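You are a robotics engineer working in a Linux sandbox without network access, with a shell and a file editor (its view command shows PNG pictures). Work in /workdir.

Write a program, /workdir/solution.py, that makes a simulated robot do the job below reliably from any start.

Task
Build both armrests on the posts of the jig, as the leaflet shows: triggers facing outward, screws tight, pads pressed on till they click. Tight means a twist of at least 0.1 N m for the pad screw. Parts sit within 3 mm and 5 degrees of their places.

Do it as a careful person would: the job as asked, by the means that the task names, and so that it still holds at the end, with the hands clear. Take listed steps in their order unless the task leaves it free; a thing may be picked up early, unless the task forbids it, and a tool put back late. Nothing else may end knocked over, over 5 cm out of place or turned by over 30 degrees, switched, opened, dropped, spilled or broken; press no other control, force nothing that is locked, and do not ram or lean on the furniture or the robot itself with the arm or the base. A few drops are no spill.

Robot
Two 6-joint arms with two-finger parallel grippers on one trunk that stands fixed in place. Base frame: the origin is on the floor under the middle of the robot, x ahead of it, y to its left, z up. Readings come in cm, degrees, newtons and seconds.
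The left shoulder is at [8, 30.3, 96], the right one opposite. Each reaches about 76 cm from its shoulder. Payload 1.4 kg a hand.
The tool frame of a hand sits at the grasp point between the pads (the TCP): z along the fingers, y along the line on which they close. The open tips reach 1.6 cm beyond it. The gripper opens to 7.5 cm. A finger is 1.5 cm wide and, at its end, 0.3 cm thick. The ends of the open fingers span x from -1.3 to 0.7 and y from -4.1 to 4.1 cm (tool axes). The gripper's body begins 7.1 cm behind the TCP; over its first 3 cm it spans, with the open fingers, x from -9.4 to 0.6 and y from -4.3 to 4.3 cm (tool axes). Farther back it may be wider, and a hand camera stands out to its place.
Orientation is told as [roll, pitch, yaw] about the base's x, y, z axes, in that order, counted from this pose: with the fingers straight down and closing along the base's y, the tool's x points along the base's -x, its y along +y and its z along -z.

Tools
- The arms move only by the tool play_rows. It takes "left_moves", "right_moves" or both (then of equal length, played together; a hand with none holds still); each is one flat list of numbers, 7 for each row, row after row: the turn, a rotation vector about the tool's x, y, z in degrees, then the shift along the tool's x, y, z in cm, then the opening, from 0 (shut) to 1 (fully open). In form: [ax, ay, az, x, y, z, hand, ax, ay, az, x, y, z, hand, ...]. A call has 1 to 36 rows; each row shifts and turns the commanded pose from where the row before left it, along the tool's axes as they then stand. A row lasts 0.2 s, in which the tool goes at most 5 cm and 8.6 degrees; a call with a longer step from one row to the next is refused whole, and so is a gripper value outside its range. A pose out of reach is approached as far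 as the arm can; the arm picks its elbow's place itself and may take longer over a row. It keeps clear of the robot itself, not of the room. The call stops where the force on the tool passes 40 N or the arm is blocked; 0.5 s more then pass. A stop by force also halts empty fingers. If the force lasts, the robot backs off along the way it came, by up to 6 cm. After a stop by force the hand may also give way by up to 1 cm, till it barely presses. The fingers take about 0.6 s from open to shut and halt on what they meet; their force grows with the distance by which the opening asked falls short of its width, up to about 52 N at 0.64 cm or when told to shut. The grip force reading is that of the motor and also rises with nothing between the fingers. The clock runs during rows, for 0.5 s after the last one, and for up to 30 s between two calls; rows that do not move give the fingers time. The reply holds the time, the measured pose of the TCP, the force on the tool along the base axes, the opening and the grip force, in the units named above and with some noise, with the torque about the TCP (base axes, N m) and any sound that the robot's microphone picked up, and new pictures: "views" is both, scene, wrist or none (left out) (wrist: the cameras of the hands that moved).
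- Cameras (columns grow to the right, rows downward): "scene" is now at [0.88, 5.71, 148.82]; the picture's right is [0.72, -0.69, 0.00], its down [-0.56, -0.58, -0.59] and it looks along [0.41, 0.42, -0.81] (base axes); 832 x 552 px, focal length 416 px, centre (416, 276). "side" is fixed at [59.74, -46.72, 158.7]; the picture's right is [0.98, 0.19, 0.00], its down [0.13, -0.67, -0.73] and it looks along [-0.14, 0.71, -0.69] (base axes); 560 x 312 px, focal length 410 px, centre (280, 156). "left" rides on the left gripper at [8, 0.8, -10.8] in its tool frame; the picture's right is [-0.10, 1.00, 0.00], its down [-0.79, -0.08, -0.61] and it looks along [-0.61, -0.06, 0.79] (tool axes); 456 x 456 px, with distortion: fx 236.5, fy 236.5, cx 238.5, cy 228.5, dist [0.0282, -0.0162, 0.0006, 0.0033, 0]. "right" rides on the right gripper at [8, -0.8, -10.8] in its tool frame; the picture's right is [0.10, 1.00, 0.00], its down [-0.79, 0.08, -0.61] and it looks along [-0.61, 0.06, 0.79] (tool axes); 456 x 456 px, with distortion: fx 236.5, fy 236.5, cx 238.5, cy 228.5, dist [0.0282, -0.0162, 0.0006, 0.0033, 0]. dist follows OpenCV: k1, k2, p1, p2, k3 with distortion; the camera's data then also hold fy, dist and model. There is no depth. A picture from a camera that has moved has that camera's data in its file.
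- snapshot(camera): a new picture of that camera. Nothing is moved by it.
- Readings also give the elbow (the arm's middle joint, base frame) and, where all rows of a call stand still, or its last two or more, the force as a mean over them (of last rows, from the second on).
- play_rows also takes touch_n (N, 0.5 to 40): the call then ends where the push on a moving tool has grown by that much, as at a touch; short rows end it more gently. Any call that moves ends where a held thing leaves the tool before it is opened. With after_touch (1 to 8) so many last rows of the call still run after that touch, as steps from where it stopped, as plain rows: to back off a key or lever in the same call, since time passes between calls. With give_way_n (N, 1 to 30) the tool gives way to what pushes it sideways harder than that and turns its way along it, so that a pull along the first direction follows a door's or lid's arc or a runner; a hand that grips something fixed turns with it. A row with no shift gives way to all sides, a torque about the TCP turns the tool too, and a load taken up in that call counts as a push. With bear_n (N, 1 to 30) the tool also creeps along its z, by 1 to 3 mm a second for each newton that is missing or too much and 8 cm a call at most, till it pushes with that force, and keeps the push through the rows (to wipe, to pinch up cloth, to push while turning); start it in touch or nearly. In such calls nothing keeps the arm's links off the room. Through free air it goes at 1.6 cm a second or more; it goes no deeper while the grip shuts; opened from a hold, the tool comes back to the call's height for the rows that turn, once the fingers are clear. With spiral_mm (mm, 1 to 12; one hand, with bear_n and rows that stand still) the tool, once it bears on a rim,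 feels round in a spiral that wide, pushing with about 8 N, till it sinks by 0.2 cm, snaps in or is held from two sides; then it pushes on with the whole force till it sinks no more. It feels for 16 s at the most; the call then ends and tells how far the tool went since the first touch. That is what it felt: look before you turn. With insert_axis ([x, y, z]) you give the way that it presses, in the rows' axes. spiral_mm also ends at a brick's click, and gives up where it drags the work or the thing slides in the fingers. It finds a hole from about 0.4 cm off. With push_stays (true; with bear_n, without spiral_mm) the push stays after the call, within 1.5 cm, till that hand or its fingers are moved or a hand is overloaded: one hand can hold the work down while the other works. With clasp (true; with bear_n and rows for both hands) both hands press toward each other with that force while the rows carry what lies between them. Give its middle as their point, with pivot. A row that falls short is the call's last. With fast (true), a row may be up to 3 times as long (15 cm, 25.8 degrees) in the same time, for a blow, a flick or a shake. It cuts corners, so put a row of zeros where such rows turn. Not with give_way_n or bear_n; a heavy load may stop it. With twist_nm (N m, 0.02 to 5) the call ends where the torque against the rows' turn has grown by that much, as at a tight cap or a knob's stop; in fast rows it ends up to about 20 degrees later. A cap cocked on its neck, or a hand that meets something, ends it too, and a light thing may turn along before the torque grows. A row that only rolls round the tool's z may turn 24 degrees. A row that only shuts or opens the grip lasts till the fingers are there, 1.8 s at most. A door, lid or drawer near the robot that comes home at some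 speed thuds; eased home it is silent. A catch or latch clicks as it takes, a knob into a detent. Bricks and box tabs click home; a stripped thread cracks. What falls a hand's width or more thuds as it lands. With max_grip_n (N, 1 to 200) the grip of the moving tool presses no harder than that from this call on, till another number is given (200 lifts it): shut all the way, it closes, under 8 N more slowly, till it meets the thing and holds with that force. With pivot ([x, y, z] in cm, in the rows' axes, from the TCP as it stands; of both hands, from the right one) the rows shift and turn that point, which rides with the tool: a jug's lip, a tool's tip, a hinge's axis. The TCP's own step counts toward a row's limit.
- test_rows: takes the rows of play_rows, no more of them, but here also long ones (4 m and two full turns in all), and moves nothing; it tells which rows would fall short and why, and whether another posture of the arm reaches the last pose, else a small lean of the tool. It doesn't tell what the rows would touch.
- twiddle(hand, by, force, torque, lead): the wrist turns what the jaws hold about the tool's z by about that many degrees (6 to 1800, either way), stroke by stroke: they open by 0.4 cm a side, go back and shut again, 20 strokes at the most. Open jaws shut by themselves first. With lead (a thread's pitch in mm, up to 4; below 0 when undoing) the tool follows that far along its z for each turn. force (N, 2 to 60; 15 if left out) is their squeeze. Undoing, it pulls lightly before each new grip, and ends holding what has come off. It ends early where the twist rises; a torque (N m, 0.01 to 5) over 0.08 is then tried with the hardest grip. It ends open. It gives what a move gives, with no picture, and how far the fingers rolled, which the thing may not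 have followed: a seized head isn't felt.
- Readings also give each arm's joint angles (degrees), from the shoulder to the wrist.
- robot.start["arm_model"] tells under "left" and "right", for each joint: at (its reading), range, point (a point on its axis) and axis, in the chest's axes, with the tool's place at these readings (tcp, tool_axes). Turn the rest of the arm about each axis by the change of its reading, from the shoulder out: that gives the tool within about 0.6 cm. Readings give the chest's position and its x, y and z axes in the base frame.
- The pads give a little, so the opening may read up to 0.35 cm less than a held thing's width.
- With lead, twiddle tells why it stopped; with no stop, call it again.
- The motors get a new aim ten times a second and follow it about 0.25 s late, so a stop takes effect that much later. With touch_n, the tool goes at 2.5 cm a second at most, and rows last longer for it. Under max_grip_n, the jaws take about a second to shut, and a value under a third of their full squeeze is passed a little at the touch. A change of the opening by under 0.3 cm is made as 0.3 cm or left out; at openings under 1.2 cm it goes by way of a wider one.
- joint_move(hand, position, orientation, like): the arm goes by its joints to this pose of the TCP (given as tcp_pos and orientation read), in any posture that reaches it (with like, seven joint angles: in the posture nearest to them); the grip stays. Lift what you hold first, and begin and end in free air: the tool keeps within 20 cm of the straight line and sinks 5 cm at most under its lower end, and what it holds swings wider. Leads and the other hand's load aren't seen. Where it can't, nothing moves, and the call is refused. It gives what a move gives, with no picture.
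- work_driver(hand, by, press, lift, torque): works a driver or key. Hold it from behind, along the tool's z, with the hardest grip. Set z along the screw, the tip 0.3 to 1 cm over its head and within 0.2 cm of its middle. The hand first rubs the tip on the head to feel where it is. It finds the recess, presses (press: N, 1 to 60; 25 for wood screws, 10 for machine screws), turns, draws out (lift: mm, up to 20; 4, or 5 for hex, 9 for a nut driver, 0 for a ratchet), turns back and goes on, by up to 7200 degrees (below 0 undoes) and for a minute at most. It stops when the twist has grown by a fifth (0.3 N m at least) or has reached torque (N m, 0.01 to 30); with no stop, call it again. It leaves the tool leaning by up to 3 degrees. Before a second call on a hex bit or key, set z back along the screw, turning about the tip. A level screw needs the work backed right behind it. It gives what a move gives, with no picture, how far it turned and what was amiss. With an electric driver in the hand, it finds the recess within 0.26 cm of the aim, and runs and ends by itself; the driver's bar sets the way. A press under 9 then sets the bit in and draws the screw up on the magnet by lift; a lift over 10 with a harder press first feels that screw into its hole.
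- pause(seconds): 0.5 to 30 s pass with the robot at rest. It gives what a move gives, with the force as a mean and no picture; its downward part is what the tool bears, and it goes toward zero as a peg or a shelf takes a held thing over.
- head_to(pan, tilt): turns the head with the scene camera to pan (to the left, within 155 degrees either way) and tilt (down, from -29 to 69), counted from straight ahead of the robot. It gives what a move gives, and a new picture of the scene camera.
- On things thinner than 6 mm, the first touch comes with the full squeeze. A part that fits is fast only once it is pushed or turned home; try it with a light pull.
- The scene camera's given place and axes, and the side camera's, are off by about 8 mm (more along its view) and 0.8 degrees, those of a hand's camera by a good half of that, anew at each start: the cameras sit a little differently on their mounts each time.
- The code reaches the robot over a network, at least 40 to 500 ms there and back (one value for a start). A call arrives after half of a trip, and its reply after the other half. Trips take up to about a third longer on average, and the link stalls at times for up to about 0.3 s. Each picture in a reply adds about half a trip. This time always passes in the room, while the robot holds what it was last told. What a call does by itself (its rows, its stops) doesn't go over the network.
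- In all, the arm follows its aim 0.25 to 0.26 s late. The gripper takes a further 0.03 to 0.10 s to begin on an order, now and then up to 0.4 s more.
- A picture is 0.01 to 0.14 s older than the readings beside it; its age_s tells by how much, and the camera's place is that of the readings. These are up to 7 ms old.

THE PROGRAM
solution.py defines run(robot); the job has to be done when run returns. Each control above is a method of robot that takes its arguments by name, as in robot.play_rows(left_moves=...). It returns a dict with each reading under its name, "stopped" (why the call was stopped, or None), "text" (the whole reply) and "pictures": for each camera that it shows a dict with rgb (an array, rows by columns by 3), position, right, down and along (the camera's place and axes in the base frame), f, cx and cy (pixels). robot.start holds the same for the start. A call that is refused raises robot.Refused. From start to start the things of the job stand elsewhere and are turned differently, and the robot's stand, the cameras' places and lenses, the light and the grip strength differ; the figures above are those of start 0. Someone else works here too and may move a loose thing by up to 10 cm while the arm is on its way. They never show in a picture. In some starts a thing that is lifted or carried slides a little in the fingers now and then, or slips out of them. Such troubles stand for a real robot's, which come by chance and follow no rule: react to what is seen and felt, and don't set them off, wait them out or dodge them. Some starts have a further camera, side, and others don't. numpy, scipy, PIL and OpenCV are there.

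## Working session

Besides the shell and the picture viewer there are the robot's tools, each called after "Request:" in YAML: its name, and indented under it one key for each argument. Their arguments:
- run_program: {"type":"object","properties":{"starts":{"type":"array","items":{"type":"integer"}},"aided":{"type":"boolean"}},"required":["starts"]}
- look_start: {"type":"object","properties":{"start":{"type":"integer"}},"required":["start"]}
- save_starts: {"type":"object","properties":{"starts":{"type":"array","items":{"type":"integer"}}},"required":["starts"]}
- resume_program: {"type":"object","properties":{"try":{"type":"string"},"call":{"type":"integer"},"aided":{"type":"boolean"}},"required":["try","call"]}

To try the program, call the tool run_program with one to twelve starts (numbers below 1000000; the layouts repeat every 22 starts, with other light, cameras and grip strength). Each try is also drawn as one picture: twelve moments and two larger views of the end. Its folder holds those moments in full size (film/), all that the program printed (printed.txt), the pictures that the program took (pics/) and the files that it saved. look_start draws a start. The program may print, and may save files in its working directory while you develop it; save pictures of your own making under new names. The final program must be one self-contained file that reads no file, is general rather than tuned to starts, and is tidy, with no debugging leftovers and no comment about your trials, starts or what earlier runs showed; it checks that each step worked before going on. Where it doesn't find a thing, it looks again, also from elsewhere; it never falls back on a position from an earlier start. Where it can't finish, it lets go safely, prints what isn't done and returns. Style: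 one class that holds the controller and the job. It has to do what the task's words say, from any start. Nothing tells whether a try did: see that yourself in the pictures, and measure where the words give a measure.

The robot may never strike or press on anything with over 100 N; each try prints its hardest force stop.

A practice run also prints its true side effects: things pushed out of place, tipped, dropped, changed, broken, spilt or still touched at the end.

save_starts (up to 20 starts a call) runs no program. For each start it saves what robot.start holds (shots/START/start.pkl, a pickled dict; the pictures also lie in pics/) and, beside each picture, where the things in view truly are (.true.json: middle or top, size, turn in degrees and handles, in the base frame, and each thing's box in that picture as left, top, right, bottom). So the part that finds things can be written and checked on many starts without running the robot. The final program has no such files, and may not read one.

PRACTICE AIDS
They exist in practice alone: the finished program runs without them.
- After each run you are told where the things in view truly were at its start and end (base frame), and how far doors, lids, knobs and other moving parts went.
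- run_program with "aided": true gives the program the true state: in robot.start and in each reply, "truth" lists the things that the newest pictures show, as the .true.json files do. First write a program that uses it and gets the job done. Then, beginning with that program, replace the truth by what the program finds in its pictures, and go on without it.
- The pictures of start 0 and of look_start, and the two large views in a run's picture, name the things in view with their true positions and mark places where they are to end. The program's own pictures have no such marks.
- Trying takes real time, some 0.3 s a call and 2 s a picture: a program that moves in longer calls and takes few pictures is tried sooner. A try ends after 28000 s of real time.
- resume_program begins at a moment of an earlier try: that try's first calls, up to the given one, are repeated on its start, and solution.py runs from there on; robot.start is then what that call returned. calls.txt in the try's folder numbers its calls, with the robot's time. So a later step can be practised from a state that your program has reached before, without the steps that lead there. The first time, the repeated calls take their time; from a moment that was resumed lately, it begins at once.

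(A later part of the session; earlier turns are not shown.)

View /workdir/v/b.png

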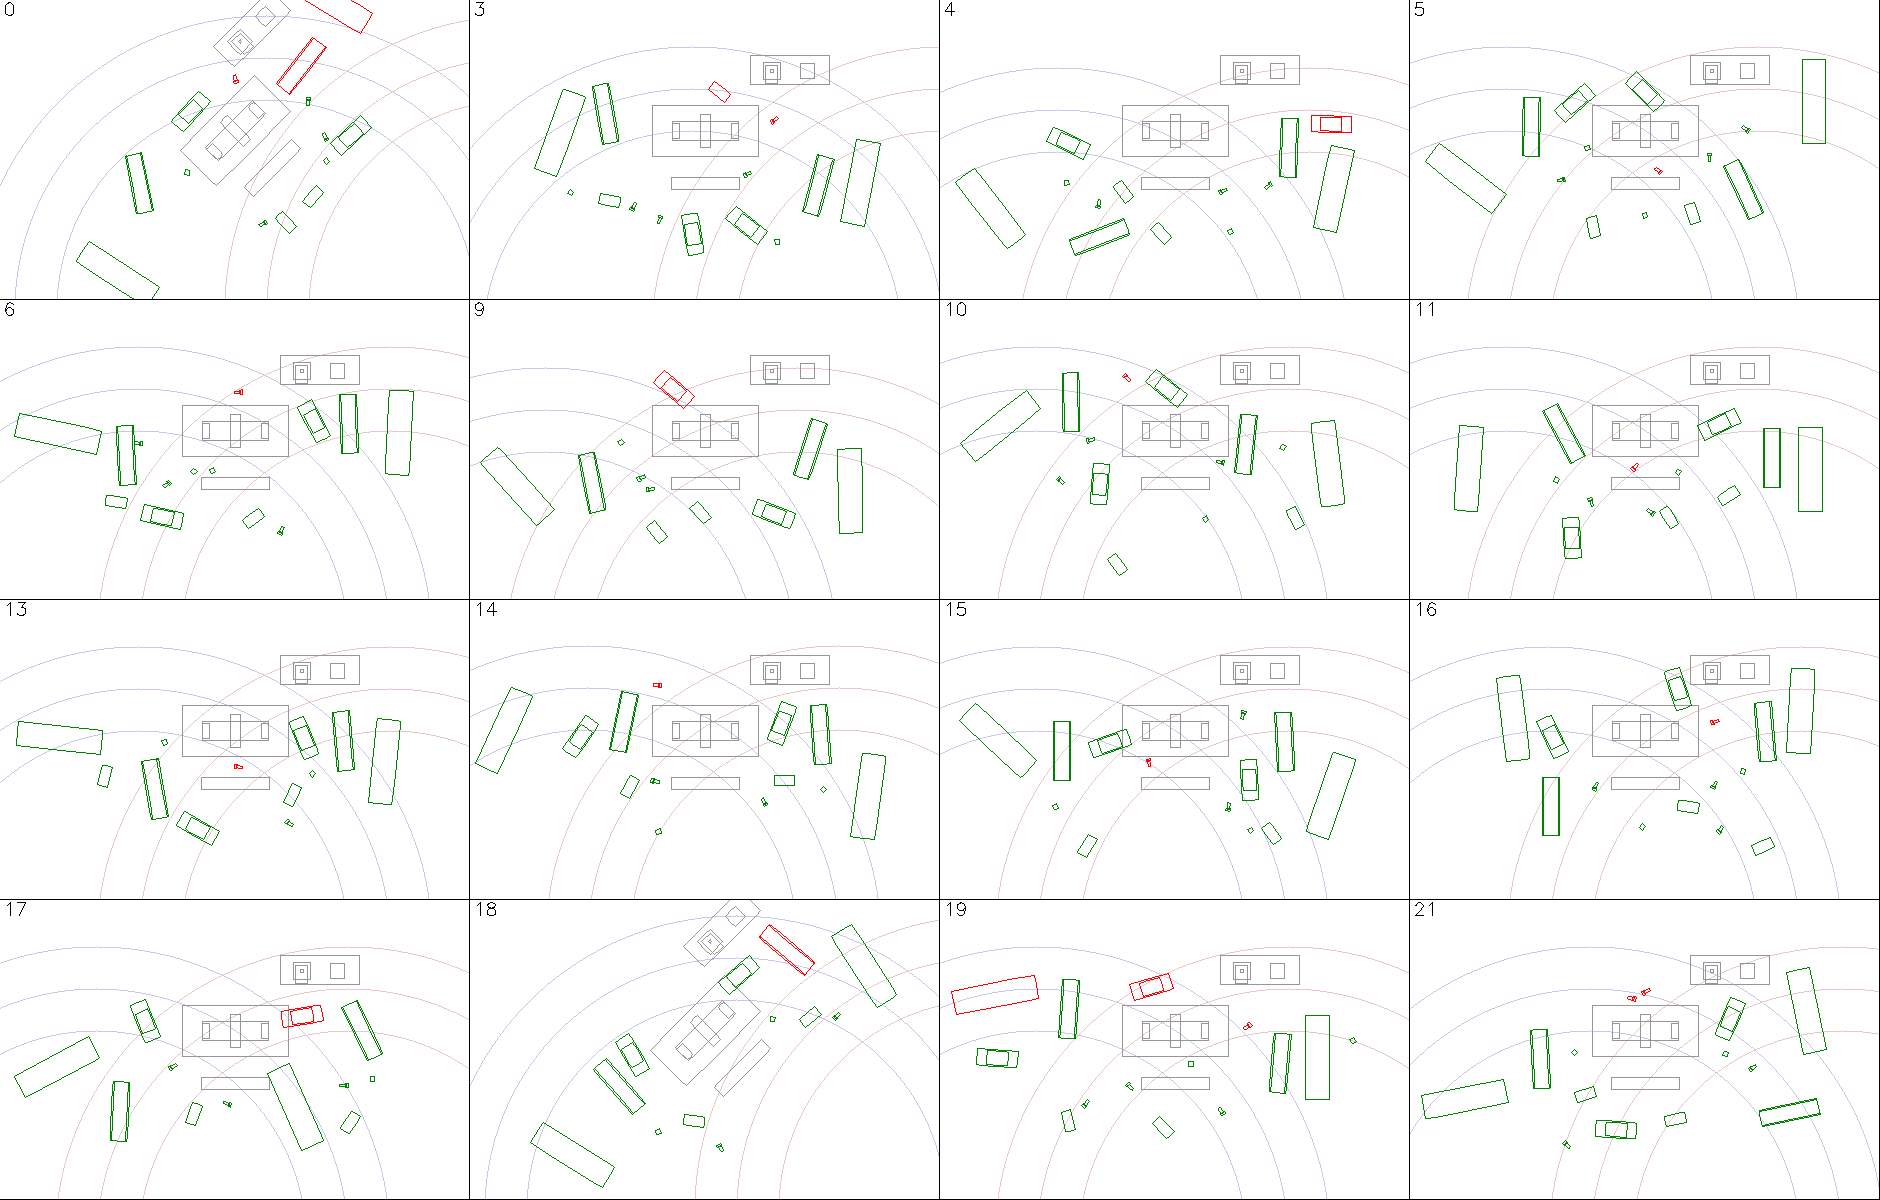

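```bash
cd /workdir && cat > t61.py <<'E'
from t58 import *
def rough(kind):
    tilts=np.arange(-30,71,5.)
    if kind=='column': G=[(pinch(0,y,6.3,h,t),3.8) for y in(-3.5,-2,2,3.5) for h in(90,-90) for t in tilts];S=(0,-15,15,-30,30,-40,40)
    if kind=='trigger': G=[(pinch(-1.35,0,.3,h,t),2.4) for h in(0,180) for t in tilts]+[(pinch(0,0,.3,h,t),4.9) for h in(90,-90) for t in tilts];S=(0,-15,15,-30,30)
    if kind=='spring': G=[(pinch(0,0,.6,0,t),1.2) for t in tilts];S=range(-180,180,15)
    if kind=='plate': G=[(pinch(0,y,.15,h,t),4) for y in(-6,-4,-2,0,2,4,6) for h in(90,-90) for t in tilts];S=(0,-15,15,-25,25,-35,35)
    if kind=='pad': G=[(pinch(0,y,.5,h,t),5.4) for y in(-7,-5,-3,0,3,5,7) for h in(90,-90) for t in tilts];S=(0,-12,12,-22,22)
    if kind=='screw': G=[(inv(RESTS['screw'][0][0])@pinch(.2,0,.06,0,t),1.) for t in tilts];S=range(-180,180,15)
    return G,S
def rcost(D,t,roll=0):
    G,S=rough(t.kind);P=np.array([g for g,_ in G]);W=np.array([w for _,w in G]);tools=t.pose@P;p=apply(tools,FINGERTIPS);best=(np.inf,)
    for s in S:
        T=shift(*p.T)@rot(Z,s)@shift(*-p.T)@tools
        w=np.minimum(W/np.cos(np.radians(s))+1.6*np.tan(np.radians(abs(s))),6.6) if t.kind not in SHINY else W+(.7 if t.kind=='screw' else 0)
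        for a in D.arms.values():
            c=D.grasp_costs(a,t,np.eye(4)[None],Record(poses=T,widths=w),3)[0]+(abs(s)/40 if t.kind not in SHINY else 0)
            if c.min()<best[0]: k=c.argmin();best=(round(c.min(),1),a.name[0],s,round(np.degrees(np.arccos(-T[k,2,2]))),apply(P[k],FINGERTIPS)[1].round())
    return best
if __name__=='__main__':
  for s in range(22):
    D=scene(s);P=parts(D);base=list(D.things)
    for t in P:
        i=ORDER.index(t.kind);c=[]
        D.things=base+[p for p in P if ORDER.index(p.kind)>=i];assembled(D,ORDER[:min(i,4)])
        if cost(D,t)<2.5 and t.kind!='screw': continue
        for j in sorted({0,min(i,1),i}):
            D.things=base+[p for p in P if ORDER.index(p.kind)>=j];assembled(D,ORDER[:min(j,4)]);c.append(rcost(D,t))
        if t.kind!='screw' or c[-1][0]>1.2: print(s,t.kind,apply(inv(D.jig.pose),t.pose[:3,3])[:2].round().tolist(),*[' '.join(map(str,x))+' |' for x in c])
E
time python3 t61.py
```

```text
0 plate [-0.0, -22.0] 0.4 l 15 25 6.0 | 0.7 l 15 40 -2.0 | 0.7 l 15 40 -2.0 |
0 screw [8.0, -9.0] 0.5 l 165 25 0.0 | 1.5 l -75 25 0.0 | 1.5 l -75 25 0.0 |
0 pad [6.0, -38.0] inf | inf | inf |
3 trigger [9.0, -3.0] 1.0 l 30 35 0.0 | inf |
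4 column [2.0, -37.0] 1.4 r 30 50 4.0 |
5 screw [-10.0, -3.0] 0.9 r 135 20 0.0 | 1.4 r 135 35 0.0 | inf |
6 screw [9.0, -1.0] 0.9 l 75 40 0.0 | 1.2 l 75 45 0.0 | 1.6 l 75 45 0.0 |
9 column [10.0, 8.0] 2.1 r -30 55 -2.0 |
10 screw [-8.0, -11.0] 0.6 r 105 30 0.0 | 0.8 r 105 45 0.0 | 1.5 r 120 50 0.0 |
14 screw [11.0, 11.0] 0.4 l 60 45 0.0 | 0.8 l 45 45 0.0 | 1.7 l 30 50 0.0 |
15 screw [-7.0, 6.0] 1.1 l -15 25 0.0 | 1.3 l -15 50 0.0 | 2.4 r 150 15 0.0 |
17 column [4.0, -16.0] 1.2 r -30 40 -4.0 |
18 plate [-0.0, -27.0] 1.3 l -25 45 -6.0 | 1.3 l -25 45 -6.0 | 1.3 l -25 45 -6.0 |
19 column [10.0, 6.0] 1.2 l 15 60 -4.0 |
19 pad [9.0, 43.0] 3.1 l 22 50 -5.0 | 3.1 l 22 50 -5.0 | 3.1 l 22 50 -5.0 |
21 screw [8.0, 3.0] 1.1 l 90 35 0.0 | inf | inf |
real	0m37.498s
user	0m37.473s
sys	0m0.106s
```

```bash
cd /workdir && cat > t62.py <<'E'
from t61 import *
D=scene(0);P=parts(D)
for t in P:
    if t.kind=='pad' and t.pose[0,3]>70:
        for y in(-9,-7,0,7,9):
            p=apply(t.pose,[0,y,0]);print(y,p,[(round(np.hypot(p[0]-6,p[1]-30*a.side),1),round((yaw_of(t.pose)+90-np.degrees(np.arctan2(p[1]-30*a.side,p[0]-6))+90)%180-90)) for a in D.arms.values()])
        for y in (-8.5,-7,7,8.5):
          for tilt in range(45,90,5):
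            for s in(0,-22,22):
              for h in (90,-90):
                for low in (.3,1.3):
                  T=t.pose@pinch(0,y,low,h+s,tilt)
                  for a in D.arms.values():
                    q=inverse(a,T)
                    if joint_room(q)>-8: print(y,tilt,s,low,a.name,q,D.clearance(a,q[None],7.4,[t],table=False,partner=False))
for tilt in range(0,95,10):
  for z in (75,76.5):
    r=np.arange(40,80,.25);T=np.array([pinch(6+x,30,z,0,tilt) for x in r]);q=inverse(D.arms['left'],T);ok=joint_room(q)>0
    print(tilt,z,r[ok].max(),r[np.isfinite(q).all(1)].max(),(place_beads(T[0],PALM)[:,2]-PALM[:,3]).min()-74, place_beads(T[0],hand_beads(7))[:,2].min()-74)
E
python3 t62.py
```

```text
-9 [84.17 22.23 74.  ] [(np.float64(78.6), 64), (np.float64(94.0), 24)]
-7 [83.11 20.54 74.  ] [(np.float64(77.7), 65), (np.float64(92.2), 25)]
0 [79.4 14.6 74. ] [(np.float64(75.0), 70), (np.float64(85.9), 27)]
7 [75.69  8.66 74.  ] [(np.float64(72.9), 75), (np.float64(79.7), 29)]
9 [74.63  6.97 74.  ] [(np.float64(72.4), 77), (np.float64(78.0), 30)]
0 75 48.5 48.75 9.350000000000009 1.0
0 76.5 48.5 48.75 10.850000000000009 2.5
10 75 53.0 53.25 9.371399034748947 1.0
10 76.5 52.75 53.0 10.871399034748947 2.5
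20 75 57.5 57.75 9.079572857877423 1.0
20 76.5 57.25 57.5 10.579572857877423 2.5
30 75 61.75 62.0 6.809644221279143 1.0
30 76.5 61.75 62.0 8.309644221279143 2.5
40 75 66.0 66.25 4.305461946285504 1.0
40 76.5 66.0 66.0 5.805461946285504 2.5
50 75 69.75 69.75 1.6431143441448341 1.0
50 76.5 69.75 69.75 3.143114344144834 2.5
60 75 72.75 72.75 -1.0965045004647322 0.8034954995352734
60 76.5 72.75 73.0 0.40349549953526775 2.3034954995352734
70 75 74.75 75.0 -3.8301526552637597 -1.930152655263754
70 76.5 75.0 75.25 -2.3301526552637597 -0.430152655263754
80 75 76.0 76.25 -6.47476960436137 -4.574769604361364
80 76.5 76.25 76.5 -4.97476960436137 -3.0747696043613644
90 75 76.0 76.0 -8.950000000000003 -7.049999999999997
90 76.5 76.25 76.5 -7.450000000000003 -5.549999999999997
```

```bash
cd /workdir && cp -r src src_v1 && python3 - <<'E'
from ed import *
between('b1_shapes.py',"def grasp_set(kind):",None,'''def grasp(pose, width, cost=0.0, release=0.0, twists=()):
    """A tool pose in the frame of a part.

    width: what the fingers meet
    release: how far over its seat they let go of the part
    twists: turns about the upright, in degrees, with which the fingers may also close; the part then turns into line"""
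    return Record(pose=pose, approach=pose, width=width, opening=width + 0.9, cost=cost, release=release, twists=twists)


def screw_grasp(heading, tilt):
    head = apply(SCREW_LYING, [0, 0, 0.16])[0]
    return inv(SCREW_LYING) @ pinch(head + 0.1 * np.cos(np.radians(heading)) * np.sin(np.radians(tilt)), 0, 0.06, heading, tilt)


TILTS, STEEP_TILTS, ACROSS, ALL_ROUND = np.arange(-32, 51, 4.0), np.arange(-30, 66, 5.0), (90, -90), range(-180, 180, 15)

# Grasps with which a part can be put into its seat.
GRASPS = {
    'column': [grasp(pinch(0, y, 6.3, h, t), 3.8, 0.2 * (y * h > 0)) for y in (-2, 2) for h in ACROSS for t in TILTS],
    'trigger': [grasp(pinch(0, 0, 0.6, h, t), 4.9, release=1.15) for h in ACROSS for t in TILTS],
    'spring': [grasp(pinch(0, 0, 1.1, h, t), 1.2, release=0.4) for h in ALL_ROUND for t in TILTS[::2]],
    'plate': [grasp(pinch(0, y, 0.2, h, t), 4.0, 0.3 * abs(y)) for y in (-2, 0, 2) for h in ACROSS for t in TILTS],
    'screw': [grasp(screw_grasp(h, t), 0.95, release=0.78) for h in (0, 180) for t in np.arange(-48, 43, 3.0)],
    'pad': [grasp(pinch(0, y, 0.8, h, t), 5.4, 0.3 * abs(y)) for y in (-3, 0, 3) for h in ACROSS for t in TILTS],
    'driver': [grasp(pinch(0, 0, 11.7, 0, t), 4.2) for t in np.arange(56, 89, 2.0)],
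}

# Grasps that only bring a part from an awkward place or pose to a better one on the table.
ROUGH_GRASPS = {
    'column': [grasp(pinch(0, y, 6.3, h, t), 3.8, 0.1 * abs(y), twists=(0, -15, 15, -30, 30, -40, 40))
               for y in (-3.3, -2, 2, 3.3) for h in ACROSS for t in STEEP_TILTS],
    'trigger': [grasp(pinch(x, 0, 0.3, h, t), width, twists=(0, -15, 15, -30, 30))
                for x, h, width in ((-1.35, 0, 2.4), (-1.35, 180, 2.4), (0, 90, 4.9), (0, -90, 4.9)) for t in STEEP_TILTS],
    'spring': [grasp(pinch(0, 0, 0.7, 0, t), 1.2, twists=ALL_ROUND) for t in STEEP_TILTS],
    'plate': [grasp(pinch(0, y, 0.15, h, t), 4.0, 0.08 * abs(y), twists=(0, -15, 15, -25, 25, -35, 35))
              for y in (-6, -3, 0, 3, 6) for h in ACROSS for t in STEEP_TILTS],
    'screw': [grasp(inv(RESTS['screw'][0][0]) @ pinch(0.25, 0, 0.06, 0, t), 0.95, twists=ALL_ROUND) for t in STEEP_TILTS]
             + [grasp(inv(RESTS['screw'][1][0]) @ pinch(0, 0, 0.95, h, t), 0.5, twists=ALL_ROUND)
                for h in (0, 180) for t in (-55, -45, 45, 55)],
    'pad': [grasp(pinch(0, y, 0.5, h, t), 5.4, 0.08 * abs(y), twists=(0, -12, 12, -22, 22))
            for y in (-7, -5, -2.5, 0, 2.5, 5, 7) for h in ACROSS for t in STEEP_TILTS],
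}


def twisted_grasps(thing):
    """The rough grasps of a thing as it lies, each with all its twists."""
    for rough in ROUGH_GRASPS[thing.kind]:
        tool = thing.pose @ rough.pose
        tips = apply(tool, FINGERTIPS)
        if abs(tool[2, 1]) < 0.1 and tool[2, 2] < -0.3:
            for twist in rough.twists:
                angle = np.radians(abs(twist))
                if thing.kind in SHINY:
                    span, cost = rough.width + 0.9 * (thing.kind == 'screw') * np.sin(angle), 0.3 * np.sin(angle)
                else:
                    span, cost = min(rough.width / np.cos(angle) + 1.6 * np.tan(angle), FULL_OPENING - 0.9), 1.4 * angle
                yield Record(**{**vars(rough), 'opening': round(span + 0.9, 1), 'cost': rough.cost + cost,
                                'approach': inv(thing.pose) @ shift(*tips) @ rot(Z, twist) @ shift(*-tips) @ tool})
''')
between('e_plan.py',"    def grasp_costs(",None,'''    def grasp_costs(self, arm, thing, tools, openings, rise):
        """The cost of each tool pose at a thing, to be reached from rise above; infinite where it is impossible."""
        low, high = inverse(arm, tools), inverse(arm, shift(z=rise) @ tools)
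        room = np.minimum(joint_room(low), joint_room(high))
        costs = np.full(room.shape, np.inf)
        for opening in np.unique(openings):
            chosen = np.argwhere((room > 0) & (np.asarray(openings) == opening))
            for k in range(0, len(chosen), 150):
                at = tuple(chosen[k:k + 150].T)
                gap = self.clearance(arm, low[at], opening, [thing], table=False, load=False, partner=False)
                tips = apply(tools[at], FINGER[:, :3])[..., 2].min(-1) - TABLE
                tilt = np.degrees(np.arccos(-tools[at][:, 2, 2]))
                cost = (0.08 * np.maximum(12 - room[at], 0) + 1.5 * np.maximum(0.9 - gap, 0)
                        + 0.04 * np.maximum(62 - high[at][:, 2], 0) + 0.02 * np.maximum(tilt - 25, 0) + 0.003 * abs(low[at][:, 5]))
                costs[at] = np.where((gap > 0.12) & (tips > 0.03), cost, np.inf)
        return costs

    def pick_costs(self, thing, grasps):
        """The cost of taking a thing from where it lies, for each arm (rows) and grasp (columns)."""
        tools = thing.pose @ np.array([grasp.approach for grasp in grasps])
        level = np.where(abs(tools[:, 2, 1]) < 0.1, [grasp.cost for grasp in grasps], np.inf)
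        return np.array([level + self.grasp_costs(arm, thing, tools, [grasp.opening for grasp in grasps], 3.5) for arm in self.arms.values()])

    def put_costs(self, arm, thing, poses, grasps, rise, release=False):
        """The cost of holding a thing at each pose (rows) with each grasp (columns)."""
        tools = shift(z=[release * grasp.release for grasp in grasps]) @ (np.array(poses)[:, None] @ [grasp.pose for grasp in grasps])
        return self.grasp_costs(arm, thing, tools, [grasp.width + 0.9 for grasp in grasps], rise)

    def best_pose(self, arm, poses, rise):
        """The index of the pose to which the arm best brings what it holds."""
        costs = self.put_costs(arm, arm.held, poses, [grasp(inv(arm.grip), arm.width)], rise)[:, 0]
        if not np.isfinite(costs.min()):
            raise Trouble('the %s cannot be brought to a place' % arm.held.kind)
        return costs.argmin()

    def staging_poses(self, thing):
        """Poses on free parts of the table where a thing can be put down to be gripped anew."""
        rest = RESTS[thing.kind][0][0]
        yaws = np.arange(0, 360, 15 if thing.kind == 'screw' else 30)
        spheres, boxes = box_beads(BOXES[thing.kind]), self.obstacles([thing])
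        spots = []
        for x, y in itertools.product(np.arange(-32, -4, 4), np.arange(-28, 29, 4)):
            spot = apply(self.jig.pose, [x, y, 0])
            poses = flat(spot[0], spot[1], yaws) @ rest
            gaps = box_gap(place_beads(poses, spheres), *boxes)
            if spot[0] > 26 and (x < -16 or abs(y) > 20) and gaps.max() > 2.5:
                spots.append((min(gaps.mean(), 6), spot, poses[gaps > 2.5]))
        chosen = []
        for _, spot, poses in sorted(spots, key=first, reverse=True):
            if all(norm(spot - taken) > 7 for taken, _ in chosen):
                chosen.append((spot, poses))
        if not chosen:
            raise Trouble('there is no room to put a %s down' % thing.kind)
        return np.concatenate([poses for _, poses in chosen])

    def choose_move(self, thing, seats, direct=True):
        """The first carry of the cheapest way to one of the seats: arm, grasp, and the seat or a pose on the table."""
        grasps, arms = GRASPS[thing.kind], list(self.arms.values())
        pairs = list(itertools.product(arms, grasps))

        def table(poses, *rise):
            return np.hstack([self.put_costs(arm, thing, poses, grasps, *rise) for arm in arms])

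        targets = [seat.host.pose @ seat.offset for seat in seats]
        picks, puts = self.pick_costs(thing, grasps).ravel(), 2 * table(targets, PARTS[thing.kind].entry + 1.5, True)
        options = picks + puts + (0 if direct else np.inf)
        if not options.min() < puts.min() + 3:
            stages = self.staging_poses(thing)
            staged = table(stages, 3.5)
            again = staged + [grasp.cost for _, grasp in pairs]
            onward = (again + puts.min(0)).min(1)
            onward = np.minimum(onward, 3 + (again + (staged + onward[:, None]).min(0)).min(1))
            if picks.min() > 1.2:
                rough = list(twisted_grasps(thing))
                costs = self.pick_costs(thing, rough)
                best = [np.unravel_index(k, costs.shape) for k in np.argsort(costs.ravel())[:12]]
                pairs += [(arms[a], rough[g]) for a, g in best]
                picks = np.r_[picks, [costs[at] + 0.5 for at in best]]
                staged = np.hstack([staged] + [self.put_costs(arms[a], thing, stages, [rough[g]], 3.5) for a, g in best])
                options = np.pad(options, ((0, 0), (0, len(best))), constant_values=np.inf)
            options = np.vstack([options, picks + staged + onward[:, None] + 3])
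            targets += list(stages)
        if not np.isfinite(options.min()):
            raise Trouble('no grasp brings the %s to its place' % thing.kind)
        row, column = np.unravel_index(options.argmin(), options.shape)
        return Record(arm=pairs[column][0], grasp=pairs[column][1], target=targets[row],
                      seat=seats[row] if row < len(seats) else None, cost=options.min())
''')
E
sed -n 1,20p runs/030_start14/notes.txt | cut -c1-150; cat x4.py | head -30
```

```text
274 move spring right 2.24 True [54 53 78 35 60 -62] [26 45 69 34 87 -2.39]
277 pre-grasp 30.00 1.00 [0.02 0.07 0.01 -0.00 -0.00 -0.09] [0.05 0.05 0.01 -0.03 0.02 0.02]
279   settle [0.10 0.16 -0.41 0.15 -0.16 0.14] [54 53 77 36 60 -62]
280   settle [-0.16 -0.16 -0.12 -0.76 0.38 0.16] [54 53 78 34 60 -62]
281   settle [-0.03 -0.02 -0.02 -0.47 0.09 -0.02] [54 53 78 34 60 -62]
282 gripped [0.01 0.03 0.02 -0.26 0.36 0.18] 1.05 21.30
287 measured [19 0.42 14 0.64] [-0.11 0.07 -0.03 -1.93 0.70 1.06] [0.07 -0.07 0.05 -0.09 -0.05 0.09] [0.05 0.07 0.19 -0.00 0.17 -0.26] [-0.09 0.00 0.0
288   settle [0.17 0.06 0.01 0.08 -0.34 0.11] [27 44 69 35 90 -2.69]
289   settle [-0.03 -0.04 -0.06 -0.11 0.17 -0.01] [27 44 69 35 90 -2.81]
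291 measured [21 0.33 14 0.93] [0.02 0.03 -0.00 -1.05 -0.35 0.53] [-0.03 0.11 0.02 -0.11 0.05 -0.22] [-0.03 -0.00 -0.01 -0.02 0.04 0.01] [-0.01 0.01 0
291 hover [-0.23 0.03 1.45] [-0.08 1.33 0.38] lag [-0.01 -0.07 -0.10 0.03 0.02 -0.00]
291   settle [0.04 -0.19 -0.04 -1.33 -0.09 -0.38] [27 44 69 35 90 -2.81]
292   settle [0.03 0.01 -0.01 -0.73 0.01 -0.38] [27 44 69 35 90 -3.12]
294 measured [20 0.40 14 0.86] [0.01 -0.01 -0.02 -0.43 0.05 0.21] [-0.03 -0.01 0.02 0.10 0.00 0.05] [-0.00 -0.01 0.00 -0.01 0.00 -0.01] [-0.00 -0.00 0
294 hover [-0.03 0.04 1.44] [-0.23 1.01 0.37] lag [-0.02 -0.01 -0.15 -0.01 0.01 0.03]
295 dipped [0.03 -0.06 1.10] [-0.64 0.79 0.36] lag [0.05 0.52 -0.16 -0.13 0.02 -0.02]
296 dipped [0.03 -0.04 1.04] [-0.62 0.78 0.35] lag [0.02 0.44 -0.24 0.01 -0.02 0.01]
297   settle [0.02 0.02 0.09 -0.94 -0.33 -0.36] [27 44 69 35 90 -3.12]
299 measured [19 0.47 13 0.85] [-0.01 -0.04 0.06 3.09 -0.02 -1.84] [0.02 0.03 -0.00 -0.02 0.04 -0.00] [-0.00 0.00 -0.00 0.01 -0.01 -0.00] [-0.00 -0.00
299 hover [0.08 0.11 1.26] [1.47 -2.16 0.34] lag [0.04 -0.18 -0.15 0.01 0.00 0.02]
from x1 import *
from t6 import jac
def run(robot):
    D,L,R=setup(robot)
    try:
        D.park(L);D.jaws(R,0)
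        for (x,y,z,tilt) in ((56,2.2,76.42,36),(38,-3,74,0)):
          for K4 in (10,40):
            K=np.radians([80,80,80,K4,10,10])
            T=pinch(x,y,z,30,tilt)
            D.travel(R,shift(z=3)@T);D.line(R,shift(z=.3)@T);D.settle(R,shift(z=.3)@T,tolerance=(.1,.1,.1,1,1,1));D.line(R,shift(z=-.4)@T,step=.2,learn=0)
            a0=R.read.copy();T0=forward(-1,a0);tip=apply(T0,[.6,0,1.55]);print('K4',K4,a0)
            for F in (4,10,20,30,10):
                f=np.array([0,0,-F]);w=np.r_[f,np.cross((tip-T0[:3,3])/100,f)]
                a=a0+jac(-1,a0).T@w/K;D.play(R,[a],hold=6)
                print(F,'moved',R.read-a0,apply(R.read_pose,[.6,0,1.55])-tip,'cmd',forward(-1,a)[:3,3]-T0[:3,3],D.reply['right_wrist_force'],D.reply['right_moment'])
            D.play(R,[a0]);D.line(R,shift(z=3)@T)
    finally: D.save()
```

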